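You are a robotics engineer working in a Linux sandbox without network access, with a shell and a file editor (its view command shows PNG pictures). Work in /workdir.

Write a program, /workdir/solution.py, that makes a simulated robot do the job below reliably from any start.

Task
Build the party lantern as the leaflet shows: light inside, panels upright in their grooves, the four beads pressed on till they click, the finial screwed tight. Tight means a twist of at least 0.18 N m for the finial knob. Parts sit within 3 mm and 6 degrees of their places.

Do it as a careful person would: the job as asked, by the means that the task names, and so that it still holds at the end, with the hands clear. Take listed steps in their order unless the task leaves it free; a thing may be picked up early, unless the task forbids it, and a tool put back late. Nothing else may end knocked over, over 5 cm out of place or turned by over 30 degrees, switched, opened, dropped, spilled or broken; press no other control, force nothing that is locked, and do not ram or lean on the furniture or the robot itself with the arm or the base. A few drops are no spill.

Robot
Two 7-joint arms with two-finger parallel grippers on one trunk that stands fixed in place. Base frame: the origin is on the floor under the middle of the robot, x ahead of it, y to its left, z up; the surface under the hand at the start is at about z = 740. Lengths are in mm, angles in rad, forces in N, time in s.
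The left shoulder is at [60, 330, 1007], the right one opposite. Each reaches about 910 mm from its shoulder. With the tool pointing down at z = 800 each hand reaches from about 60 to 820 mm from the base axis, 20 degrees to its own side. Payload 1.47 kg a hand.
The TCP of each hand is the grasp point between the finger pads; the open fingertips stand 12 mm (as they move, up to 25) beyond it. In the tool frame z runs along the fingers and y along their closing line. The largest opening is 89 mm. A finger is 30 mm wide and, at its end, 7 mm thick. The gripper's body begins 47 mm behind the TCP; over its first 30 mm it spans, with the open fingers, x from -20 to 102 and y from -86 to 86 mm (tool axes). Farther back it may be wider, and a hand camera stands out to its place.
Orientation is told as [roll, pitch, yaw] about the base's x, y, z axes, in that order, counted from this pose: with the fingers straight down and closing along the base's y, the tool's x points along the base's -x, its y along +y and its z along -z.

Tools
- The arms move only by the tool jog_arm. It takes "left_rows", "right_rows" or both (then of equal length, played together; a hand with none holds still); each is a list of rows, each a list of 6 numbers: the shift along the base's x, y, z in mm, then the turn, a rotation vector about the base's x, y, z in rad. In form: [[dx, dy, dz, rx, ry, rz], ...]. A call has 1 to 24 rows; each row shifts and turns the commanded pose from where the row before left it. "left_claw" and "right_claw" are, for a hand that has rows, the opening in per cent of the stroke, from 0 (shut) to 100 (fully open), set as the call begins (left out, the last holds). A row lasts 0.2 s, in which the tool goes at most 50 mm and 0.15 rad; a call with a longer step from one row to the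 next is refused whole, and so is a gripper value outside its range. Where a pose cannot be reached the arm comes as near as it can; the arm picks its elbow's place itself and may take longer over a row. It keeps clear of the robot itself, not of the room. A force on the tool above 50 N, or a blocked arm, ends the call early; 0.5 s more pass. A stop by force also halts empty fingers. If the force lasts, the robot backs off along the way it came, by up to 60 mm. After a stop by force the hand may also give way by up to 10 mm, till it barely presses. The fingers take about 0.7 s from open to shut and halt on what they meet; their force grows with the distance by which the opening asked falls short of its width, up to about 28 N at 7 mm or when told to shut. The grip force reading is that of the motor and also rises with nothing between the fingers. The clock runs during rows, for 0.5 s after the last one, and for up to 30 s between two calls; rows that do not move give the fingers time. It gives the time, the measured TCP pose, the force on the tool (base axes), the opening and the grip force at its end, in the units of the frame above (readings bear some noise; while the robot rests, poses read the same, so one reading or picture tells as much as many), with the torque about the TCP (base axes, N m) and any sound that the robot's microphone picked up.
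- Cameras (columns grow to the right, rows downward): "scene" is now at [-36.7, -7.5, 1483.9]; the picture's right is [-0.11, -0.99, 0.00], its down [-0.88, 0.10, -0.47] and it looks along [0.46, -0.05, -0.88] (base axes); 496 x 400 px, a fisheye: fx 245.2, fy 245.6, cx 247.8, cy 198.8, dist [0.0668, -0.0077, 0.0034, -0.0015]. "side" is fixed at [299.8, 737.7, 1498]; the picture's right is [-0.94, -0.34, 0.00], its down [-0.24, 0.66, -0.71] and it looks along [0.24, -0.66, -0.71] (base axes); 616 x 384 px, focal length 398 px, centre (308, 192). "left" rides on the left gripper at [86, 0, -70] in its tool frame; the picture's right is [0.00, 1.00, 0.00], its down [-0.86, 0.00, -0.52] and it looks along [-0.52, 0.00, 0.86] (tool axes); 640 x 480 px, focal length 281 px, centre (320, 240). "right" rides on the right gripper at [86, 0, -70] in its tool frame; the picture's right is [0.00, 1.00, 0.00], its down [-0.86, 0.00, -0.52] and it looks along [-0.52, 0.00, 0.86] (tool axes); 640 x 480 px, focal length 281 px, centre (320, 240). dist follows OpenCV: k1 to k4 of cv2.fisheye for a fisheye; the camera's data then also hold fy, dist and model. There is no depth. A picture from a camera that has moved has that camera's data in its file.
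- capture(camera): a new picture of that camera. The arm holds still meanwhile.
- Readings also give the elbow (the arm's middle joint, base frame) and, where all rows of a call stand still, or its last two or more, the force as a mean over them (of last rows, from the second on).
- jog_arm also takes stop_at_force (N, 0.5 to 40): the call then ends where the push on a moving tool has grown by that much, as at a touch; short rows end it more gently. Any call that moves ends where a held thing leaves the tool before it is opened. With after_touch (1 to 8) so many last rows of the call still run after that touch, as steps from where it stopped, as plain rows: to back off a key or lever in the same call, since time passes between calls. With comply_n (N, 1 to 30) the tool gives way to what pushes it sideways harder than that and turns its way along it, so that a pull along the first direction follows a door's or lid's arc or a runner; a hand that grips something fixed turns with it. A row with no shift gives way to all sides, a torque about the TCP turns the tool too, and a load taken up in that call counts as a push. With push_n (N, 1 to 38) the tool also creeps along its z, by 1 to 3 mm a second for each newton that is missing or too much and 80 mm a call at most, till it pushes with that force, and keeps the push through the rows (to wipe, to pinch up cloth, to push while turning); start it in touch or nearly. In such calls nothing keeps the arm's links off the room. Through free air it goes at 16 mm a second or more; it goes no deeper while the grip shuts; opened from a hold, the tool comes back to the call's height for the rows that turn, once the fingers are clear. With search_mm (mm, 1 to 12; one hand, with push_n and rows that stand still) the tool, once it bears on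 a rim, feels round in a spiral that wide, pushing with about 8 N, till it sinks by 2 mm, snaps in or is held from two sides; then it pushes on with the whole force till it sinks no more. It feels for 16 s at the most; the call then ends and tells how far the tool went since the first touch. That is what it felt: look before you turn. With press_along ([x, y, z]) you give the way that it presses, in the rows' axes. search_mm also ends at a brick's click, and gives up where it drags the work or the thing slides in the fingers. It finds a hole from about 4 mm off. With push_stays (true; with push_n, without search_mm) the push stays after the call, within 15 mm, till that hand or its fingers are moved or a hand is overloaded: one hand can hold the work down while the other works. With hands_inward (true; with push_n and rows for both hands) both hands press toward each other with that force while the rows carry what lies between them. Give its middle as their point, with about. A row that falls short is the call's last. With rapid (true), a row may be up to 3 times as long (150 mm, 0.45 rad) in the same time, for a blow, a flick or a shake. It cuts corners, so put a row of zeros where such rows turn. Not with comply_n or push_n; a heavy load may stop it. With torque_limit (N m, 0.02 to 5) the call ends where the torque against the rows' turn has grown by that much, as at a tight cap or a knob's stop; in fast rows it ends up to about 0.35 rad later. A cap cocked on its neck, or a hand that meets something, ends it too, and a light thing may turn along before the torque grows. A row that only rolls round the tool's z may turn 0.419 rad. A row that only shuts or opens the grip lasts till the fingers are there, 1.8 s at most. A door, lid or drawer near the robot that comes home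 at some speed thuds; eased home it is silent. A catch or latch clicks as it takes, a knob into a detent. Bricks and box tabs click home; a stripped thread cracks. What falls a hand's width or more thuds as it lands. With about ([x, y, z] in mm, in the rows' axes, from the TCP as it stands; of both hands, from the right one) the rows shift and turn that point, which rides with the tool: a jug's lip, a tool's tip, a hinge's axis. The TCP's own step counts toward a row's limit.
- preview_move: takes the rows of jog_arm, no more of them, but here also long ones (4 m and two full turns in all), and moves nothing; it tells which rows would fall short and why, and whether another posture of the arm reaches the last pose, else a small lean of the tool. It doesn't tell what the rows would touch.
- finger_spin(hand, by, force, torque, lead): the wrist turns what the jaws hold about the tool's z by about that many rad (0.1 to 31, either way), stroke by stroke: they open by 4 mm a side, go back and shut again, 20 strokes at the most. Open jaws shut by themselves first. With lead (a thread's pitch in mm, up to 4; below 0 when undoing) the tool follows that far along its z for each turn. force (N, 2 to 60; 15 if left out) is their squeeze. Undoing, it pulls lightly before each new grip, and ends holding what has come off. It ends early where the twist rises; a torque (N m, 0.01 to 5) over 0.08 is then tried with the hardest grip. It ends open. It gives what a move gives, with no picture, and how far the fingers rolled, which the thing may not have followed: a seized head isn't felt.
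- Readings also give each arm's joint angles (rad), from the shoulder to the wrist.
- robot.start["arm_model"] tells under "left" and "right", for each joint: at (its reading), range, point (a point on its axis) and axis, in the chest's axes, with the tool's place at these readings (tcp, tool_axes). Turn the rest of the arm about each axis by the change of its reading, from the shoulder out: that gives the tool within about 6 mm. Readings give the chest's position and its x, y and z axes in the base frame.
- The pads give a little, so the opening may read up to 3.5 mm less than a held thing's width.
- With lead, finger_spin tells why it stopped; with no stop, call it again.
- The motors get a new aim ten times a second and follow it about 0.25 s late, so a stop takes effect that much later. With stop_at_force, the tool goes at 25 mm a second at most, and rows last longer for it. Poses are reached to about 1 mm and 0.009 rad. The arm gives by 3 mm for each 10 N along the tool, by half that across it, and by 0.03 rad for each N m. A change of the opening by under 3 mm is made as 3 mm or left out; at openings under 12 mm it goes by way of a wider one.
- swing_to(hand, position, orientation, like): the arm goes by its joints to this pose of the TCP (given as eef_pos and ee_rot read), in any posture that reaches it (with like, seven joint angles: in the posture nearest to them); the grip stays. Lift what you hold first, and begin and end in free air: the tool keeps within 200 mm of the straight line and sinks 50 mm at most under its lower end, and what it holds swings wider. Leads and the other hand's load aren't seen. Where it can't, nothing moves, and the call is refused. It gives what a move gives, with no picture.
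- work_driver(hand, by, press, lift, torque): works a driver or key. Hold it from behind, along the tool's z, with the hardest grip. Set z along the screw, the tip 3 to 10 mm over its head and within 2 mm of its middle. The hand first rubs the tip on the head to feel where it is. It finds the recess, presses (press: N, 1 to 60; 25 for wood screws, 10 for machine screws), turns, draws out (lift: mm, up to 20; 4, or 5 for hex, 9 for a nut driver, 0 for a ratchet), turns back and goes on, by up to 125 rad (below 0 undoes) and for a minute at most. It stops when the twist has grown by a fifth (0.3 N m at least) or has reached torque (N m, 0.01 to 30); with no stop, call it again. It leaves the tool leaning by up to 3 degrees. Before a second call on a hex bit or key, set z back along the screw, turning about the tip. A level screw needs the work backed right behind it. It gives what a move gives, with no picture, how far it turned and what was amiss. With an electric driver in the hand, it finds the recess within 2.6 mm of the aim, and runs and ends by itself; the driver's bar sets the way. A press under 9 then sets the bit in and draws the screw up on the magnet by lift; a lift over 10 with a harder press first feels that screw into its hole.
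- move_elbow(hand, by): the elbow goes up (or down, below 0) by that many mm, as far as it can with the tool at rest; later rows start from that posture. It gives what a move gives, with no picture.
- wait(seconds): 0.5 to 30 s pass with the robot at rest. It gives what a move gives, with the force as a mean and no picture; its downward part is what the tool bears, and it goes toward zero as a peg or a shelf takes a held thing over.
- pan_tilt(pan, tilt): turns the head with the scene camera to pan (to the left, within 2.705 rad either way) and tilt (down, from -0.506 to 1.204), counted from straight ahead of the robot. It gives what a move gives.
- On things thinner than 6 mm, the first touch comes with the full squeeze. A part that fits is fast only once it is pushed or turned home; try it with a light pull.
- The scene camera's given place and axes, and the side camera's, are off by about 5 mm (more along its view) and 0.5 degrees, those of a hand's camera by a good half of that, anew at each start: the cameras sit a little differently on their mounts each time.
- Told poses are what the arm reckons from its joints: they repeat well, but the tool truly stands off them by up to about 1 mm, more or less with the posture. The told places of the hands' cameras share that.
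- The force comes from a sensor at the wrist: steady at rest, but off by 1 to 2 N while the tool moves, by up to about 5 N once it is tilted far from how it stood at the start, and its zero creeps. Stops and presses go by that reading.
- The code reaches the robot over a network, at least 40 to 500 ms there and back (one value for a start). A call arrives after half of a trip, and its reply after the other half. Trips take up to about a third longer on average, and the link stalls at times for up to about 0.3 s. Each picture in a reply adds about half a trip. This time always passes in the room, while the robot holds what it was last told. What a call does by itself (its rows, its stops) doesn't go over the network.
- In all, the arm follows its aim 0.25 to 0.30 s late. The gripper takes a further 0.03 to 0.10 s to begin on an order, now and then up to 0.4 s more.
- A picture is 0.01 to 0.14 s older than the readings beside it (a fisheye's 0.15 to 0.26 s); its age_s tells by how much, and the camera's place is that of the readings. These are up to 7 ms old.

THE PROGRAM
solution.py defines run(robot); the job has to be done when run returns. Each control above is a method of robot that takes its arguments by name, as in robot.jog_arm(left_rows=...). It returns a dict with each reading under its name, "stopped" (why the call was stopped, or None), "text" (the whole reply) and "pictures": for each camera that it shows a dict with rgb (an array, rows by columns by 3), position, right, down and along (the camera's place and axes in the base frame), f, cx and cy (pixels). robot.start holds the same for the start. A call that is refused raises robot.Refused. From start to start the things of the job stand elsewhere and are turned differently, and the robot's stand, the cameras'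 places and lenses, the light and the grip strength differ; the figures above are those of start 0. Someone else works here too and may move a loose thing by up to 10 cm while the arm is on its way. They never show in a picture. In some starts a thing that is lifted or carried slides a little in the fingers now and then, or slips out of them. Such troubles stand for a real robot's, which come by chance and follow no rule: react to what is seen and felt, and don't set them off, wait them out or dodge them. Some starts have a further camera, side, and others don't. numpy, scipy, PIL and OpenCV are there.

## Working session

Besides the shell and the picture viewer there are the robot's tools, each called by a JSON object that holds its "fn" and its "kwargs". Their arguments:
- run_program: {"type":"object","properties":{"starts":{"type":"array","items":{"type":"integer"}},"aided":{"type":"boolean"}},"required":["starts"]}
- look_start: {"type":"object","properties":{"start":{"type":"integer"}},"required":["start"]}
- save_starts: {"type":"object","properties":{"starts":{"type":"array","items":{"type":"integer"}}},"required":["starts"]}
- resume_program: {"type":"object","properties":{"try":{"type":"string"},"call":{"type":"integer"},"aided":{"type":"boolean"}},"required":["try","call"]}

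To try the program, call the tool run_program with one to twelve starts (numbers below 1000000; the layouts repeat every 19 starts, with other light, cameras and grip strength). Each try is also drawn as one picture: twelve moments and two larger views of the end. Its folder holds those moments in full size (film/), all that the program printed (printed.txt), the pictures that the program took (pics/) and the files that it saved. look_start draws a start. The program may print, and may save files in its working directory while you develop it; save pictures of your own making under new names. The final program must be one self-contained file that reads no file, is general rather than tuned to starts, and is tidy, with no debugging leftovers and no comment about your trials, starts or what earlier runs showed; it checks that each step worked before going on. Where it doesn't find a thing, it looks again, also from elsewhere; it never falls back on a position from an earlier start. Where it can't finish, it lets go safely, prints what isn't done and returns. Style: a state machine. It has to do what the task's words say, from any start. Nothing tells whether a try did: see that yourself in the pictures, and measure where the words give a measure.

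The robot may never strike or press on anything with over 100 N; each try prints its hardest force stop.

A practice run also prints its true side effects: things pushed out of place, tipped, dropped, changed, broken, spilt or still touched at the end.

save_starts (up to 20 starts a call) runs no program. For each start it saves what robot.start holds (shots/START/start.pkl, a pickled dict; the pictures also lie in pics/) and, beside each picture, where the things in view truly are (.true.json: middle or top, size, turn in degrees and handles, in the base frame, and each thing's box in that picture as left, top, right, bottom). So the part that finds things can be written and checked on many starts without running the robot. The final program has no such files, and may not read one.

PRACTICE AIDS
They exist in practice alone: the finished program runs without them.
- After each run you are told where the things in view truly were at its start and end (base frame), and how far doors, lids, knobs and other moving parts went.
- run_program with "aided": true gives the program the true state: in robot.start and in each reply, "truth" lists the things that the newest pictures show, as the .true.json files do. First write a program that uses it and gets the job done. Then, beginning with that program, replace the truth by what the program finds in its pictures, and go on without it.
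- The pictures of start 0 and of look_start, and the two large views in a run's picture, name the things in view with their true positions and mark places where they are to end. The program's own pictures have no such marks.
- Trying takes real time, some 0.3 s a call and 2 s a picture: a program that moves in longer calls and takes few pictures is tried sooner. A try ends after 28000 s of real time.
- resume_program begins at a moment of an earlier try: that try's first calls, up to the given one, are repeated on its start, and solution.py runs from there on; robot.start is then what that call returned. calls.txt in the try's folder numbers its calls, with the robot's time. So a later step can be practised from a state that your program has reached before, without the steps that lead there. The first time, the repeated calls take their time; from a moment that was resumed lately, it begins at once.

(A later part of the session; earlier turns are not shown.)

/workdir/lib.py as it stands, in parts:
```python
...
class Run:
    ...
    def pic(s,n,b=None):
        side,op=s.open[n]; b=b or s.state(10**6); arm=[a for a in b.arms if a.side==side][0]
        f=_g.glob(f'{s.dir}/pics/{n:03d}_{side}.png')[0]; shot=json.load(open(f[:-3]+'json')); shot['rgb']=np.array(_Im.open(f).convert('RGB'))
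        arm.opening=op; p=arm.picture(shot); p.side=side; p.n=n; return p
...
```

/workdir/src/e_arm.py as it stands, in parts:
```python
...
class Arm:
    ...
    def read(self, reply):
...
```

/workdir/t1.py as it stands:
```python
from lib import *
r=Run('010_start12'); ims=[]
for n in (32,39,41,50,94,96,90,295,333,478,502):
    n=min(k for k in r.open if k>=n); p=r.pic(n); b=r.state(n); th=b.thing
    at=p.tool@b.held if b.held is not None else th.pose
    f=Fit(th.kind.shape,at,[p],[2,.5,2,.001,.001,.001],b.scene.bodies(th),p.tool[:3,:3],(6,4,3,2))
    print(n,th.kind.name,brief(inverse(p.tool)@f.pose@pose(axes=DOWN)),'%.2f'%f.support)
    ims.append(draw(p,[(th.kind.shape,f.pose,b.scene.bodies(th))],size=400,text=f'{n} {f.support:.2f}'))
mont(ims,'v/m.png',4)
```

View /workdir/v/m.png

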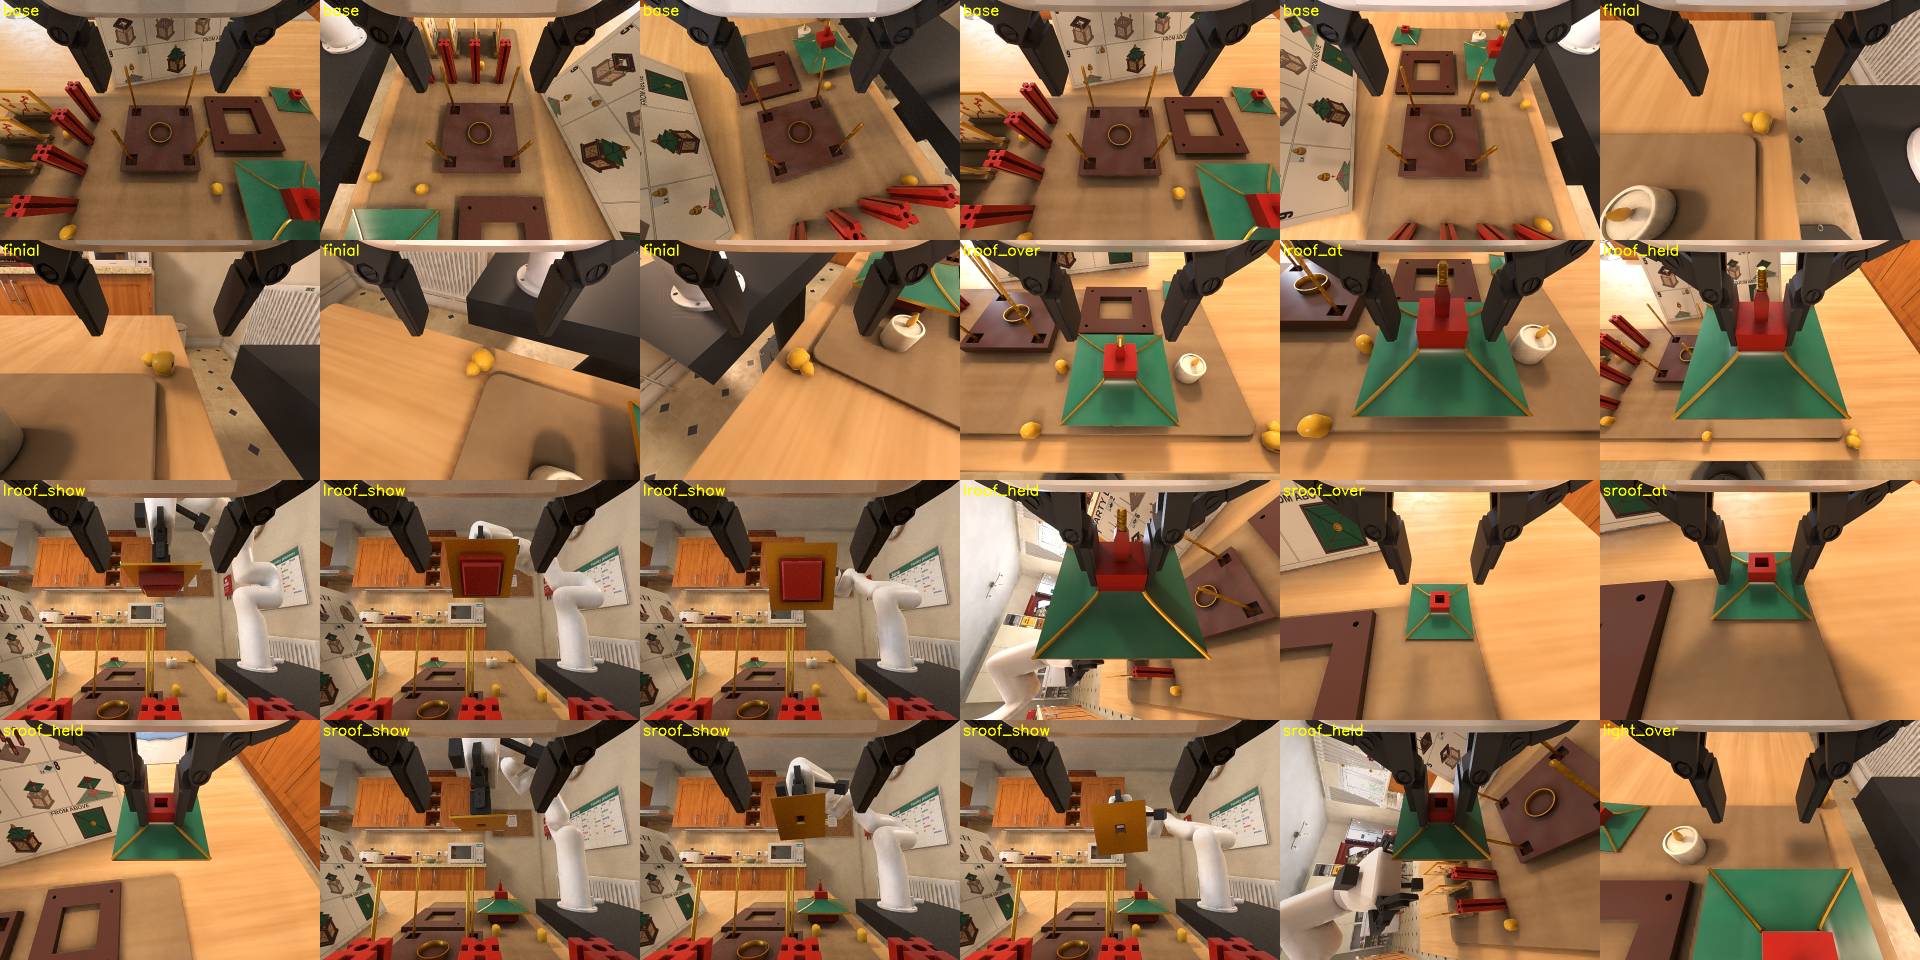

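```bash
cd /workdir && ls runs/010_start12/pics | grep png | tr '\n' ' ' | cut -c1-900; echo; ls runs/010_start12/pics | wc -l; grep -c "capture" runs/010_start12/log.txt; grep capture runs/010_start12/log.txt | head -16 | awk '{printf "%s ",$1}'; sed -n 28,42p runs/010_start12/calls.txt; cat runs/010_start12/pics/$(ls runs/010_start12/pics | grep json | tail -1); df -h /workdir | tail -1
```

```text
000_left.png 000_right.png 000_scene.png 000_side.png 004_left.png 007_left.png 009_left.png 012_left.png 014_left.png 019_right.png 021_right.png 024_right.png 026_right.png 029_right.png 032_right.png 034_right.png 037_right.png 042_right.png 046_right.png 051_right.png 054_right.png 060_right.png 065_right.png 068_right.png 074_left.png 078_left.png 082_left.png 085_left.png 089_left.png 093_left.png 100_left.png 103_left.png 107_left.png 111_left.png 115_left.png 117_left.png 126_left.png 129_left.png 133_left.png 137_left.png 141_left.png 144_left.png 151_left.png 154_left.png 158_left.png 162_left.png 166_left.png 168_left.png 171_left.png 177_left.png 181_left.png 186_left.png 189_left.png 193_left.png 197_left.png 202_left.png 206_left.png 209_left.png 213_left.png 216_left.png 221_left.png 223_left.png 227_left.png 230_left.png 236_left.png 239_left.png 243_left.png 246_left.png

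304
148
3 5 7 9 11 14 16 18 20 22 24 26 28 32 35 39 28 86.4 s capture
29 90.7 s preview_move
30 91.0 s preview_move
31 93.3 s jog_arm
32 93.6 s capture
33 94.8 s jog_arm
34 98.4 s jog_arm
35 98.7 s capture
36 100.7 s jog_arm
37 102.8 s jog_arm
38 103.8 s jog_arm
39 104.1 s capture
40 109.4 s jog_arm
41 109.7 s capture
42 112.1 s jog_arm
{"position": [431.0, 123.7, 1129.5], "right": [-0.0584, 0.9983, 0.0019], "down": [0.8537, 0.049, 0.5184], "along": [0.5175, 0.0319, -0.8551], "f": 281.0, "cx": 320.0, "cy": 240.0, "age_s": 0.091}/dev/vda        252G  1.9G   80G   3% /
```

```bash
cd /workdir && python3 - <<'E'
s=open('lib.py').read()
s=s.replace("""f=_g.glob(f'{s.dir}/pics/{n:03d}_{side}.png')[0];""","""f=sorted((f for f in _g.glob(f'{s.dir}/pics/*.png') if '/000_' not in f),key=lambda f:int(f.split('/')[-1].split('_')[0]))[list(s.open).index(n)-len(s.open)]; assert side in f;""")
open('lib.py','w').write(s)
E
sed -i 's/(32,39,41,50,94,96,90,295,333,478,502)/(32,39,41,50,94,96,90,291,333,478,502,173)/' t1.py; python3 t1.py
```

```text
32 light (-10.9,-21.1,96.6 y-123.4 t1.8) 0.82
39 light (-0.6,0.2,35.0 y0.0 t0.0) 0.52
41 light (-0.5,-0.1,34.9 y-0.0 t0.0) 0.53
50 light (-4.7,0.1,38.1 y-0.0 t4.8) 0.61
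94 post (-0.1,-0.2,102.2 y0.0 t0.0) 0.76
96 post (1.6,-0.3,100.9 y-0.0 t1.8) 0.71
90 post (-0.5,-2.0,101.8 y179.9 t0.3) 0.78
291 bead (0.2,-0.4,27.6 y0.0 t0.0) 0.72
333 bead (1.9,-0.0,25.7 y0.0 t2.4) 0.79
478 finial (-9.4,0.1,25.7 y-0.0 t60.0) 0.58
502 finial (1.4,0.1,25.5 y0.0 t0.0) 0.82
175 panel (2.0,0.6,90.5 y0.0 t0.0) 0.56
```

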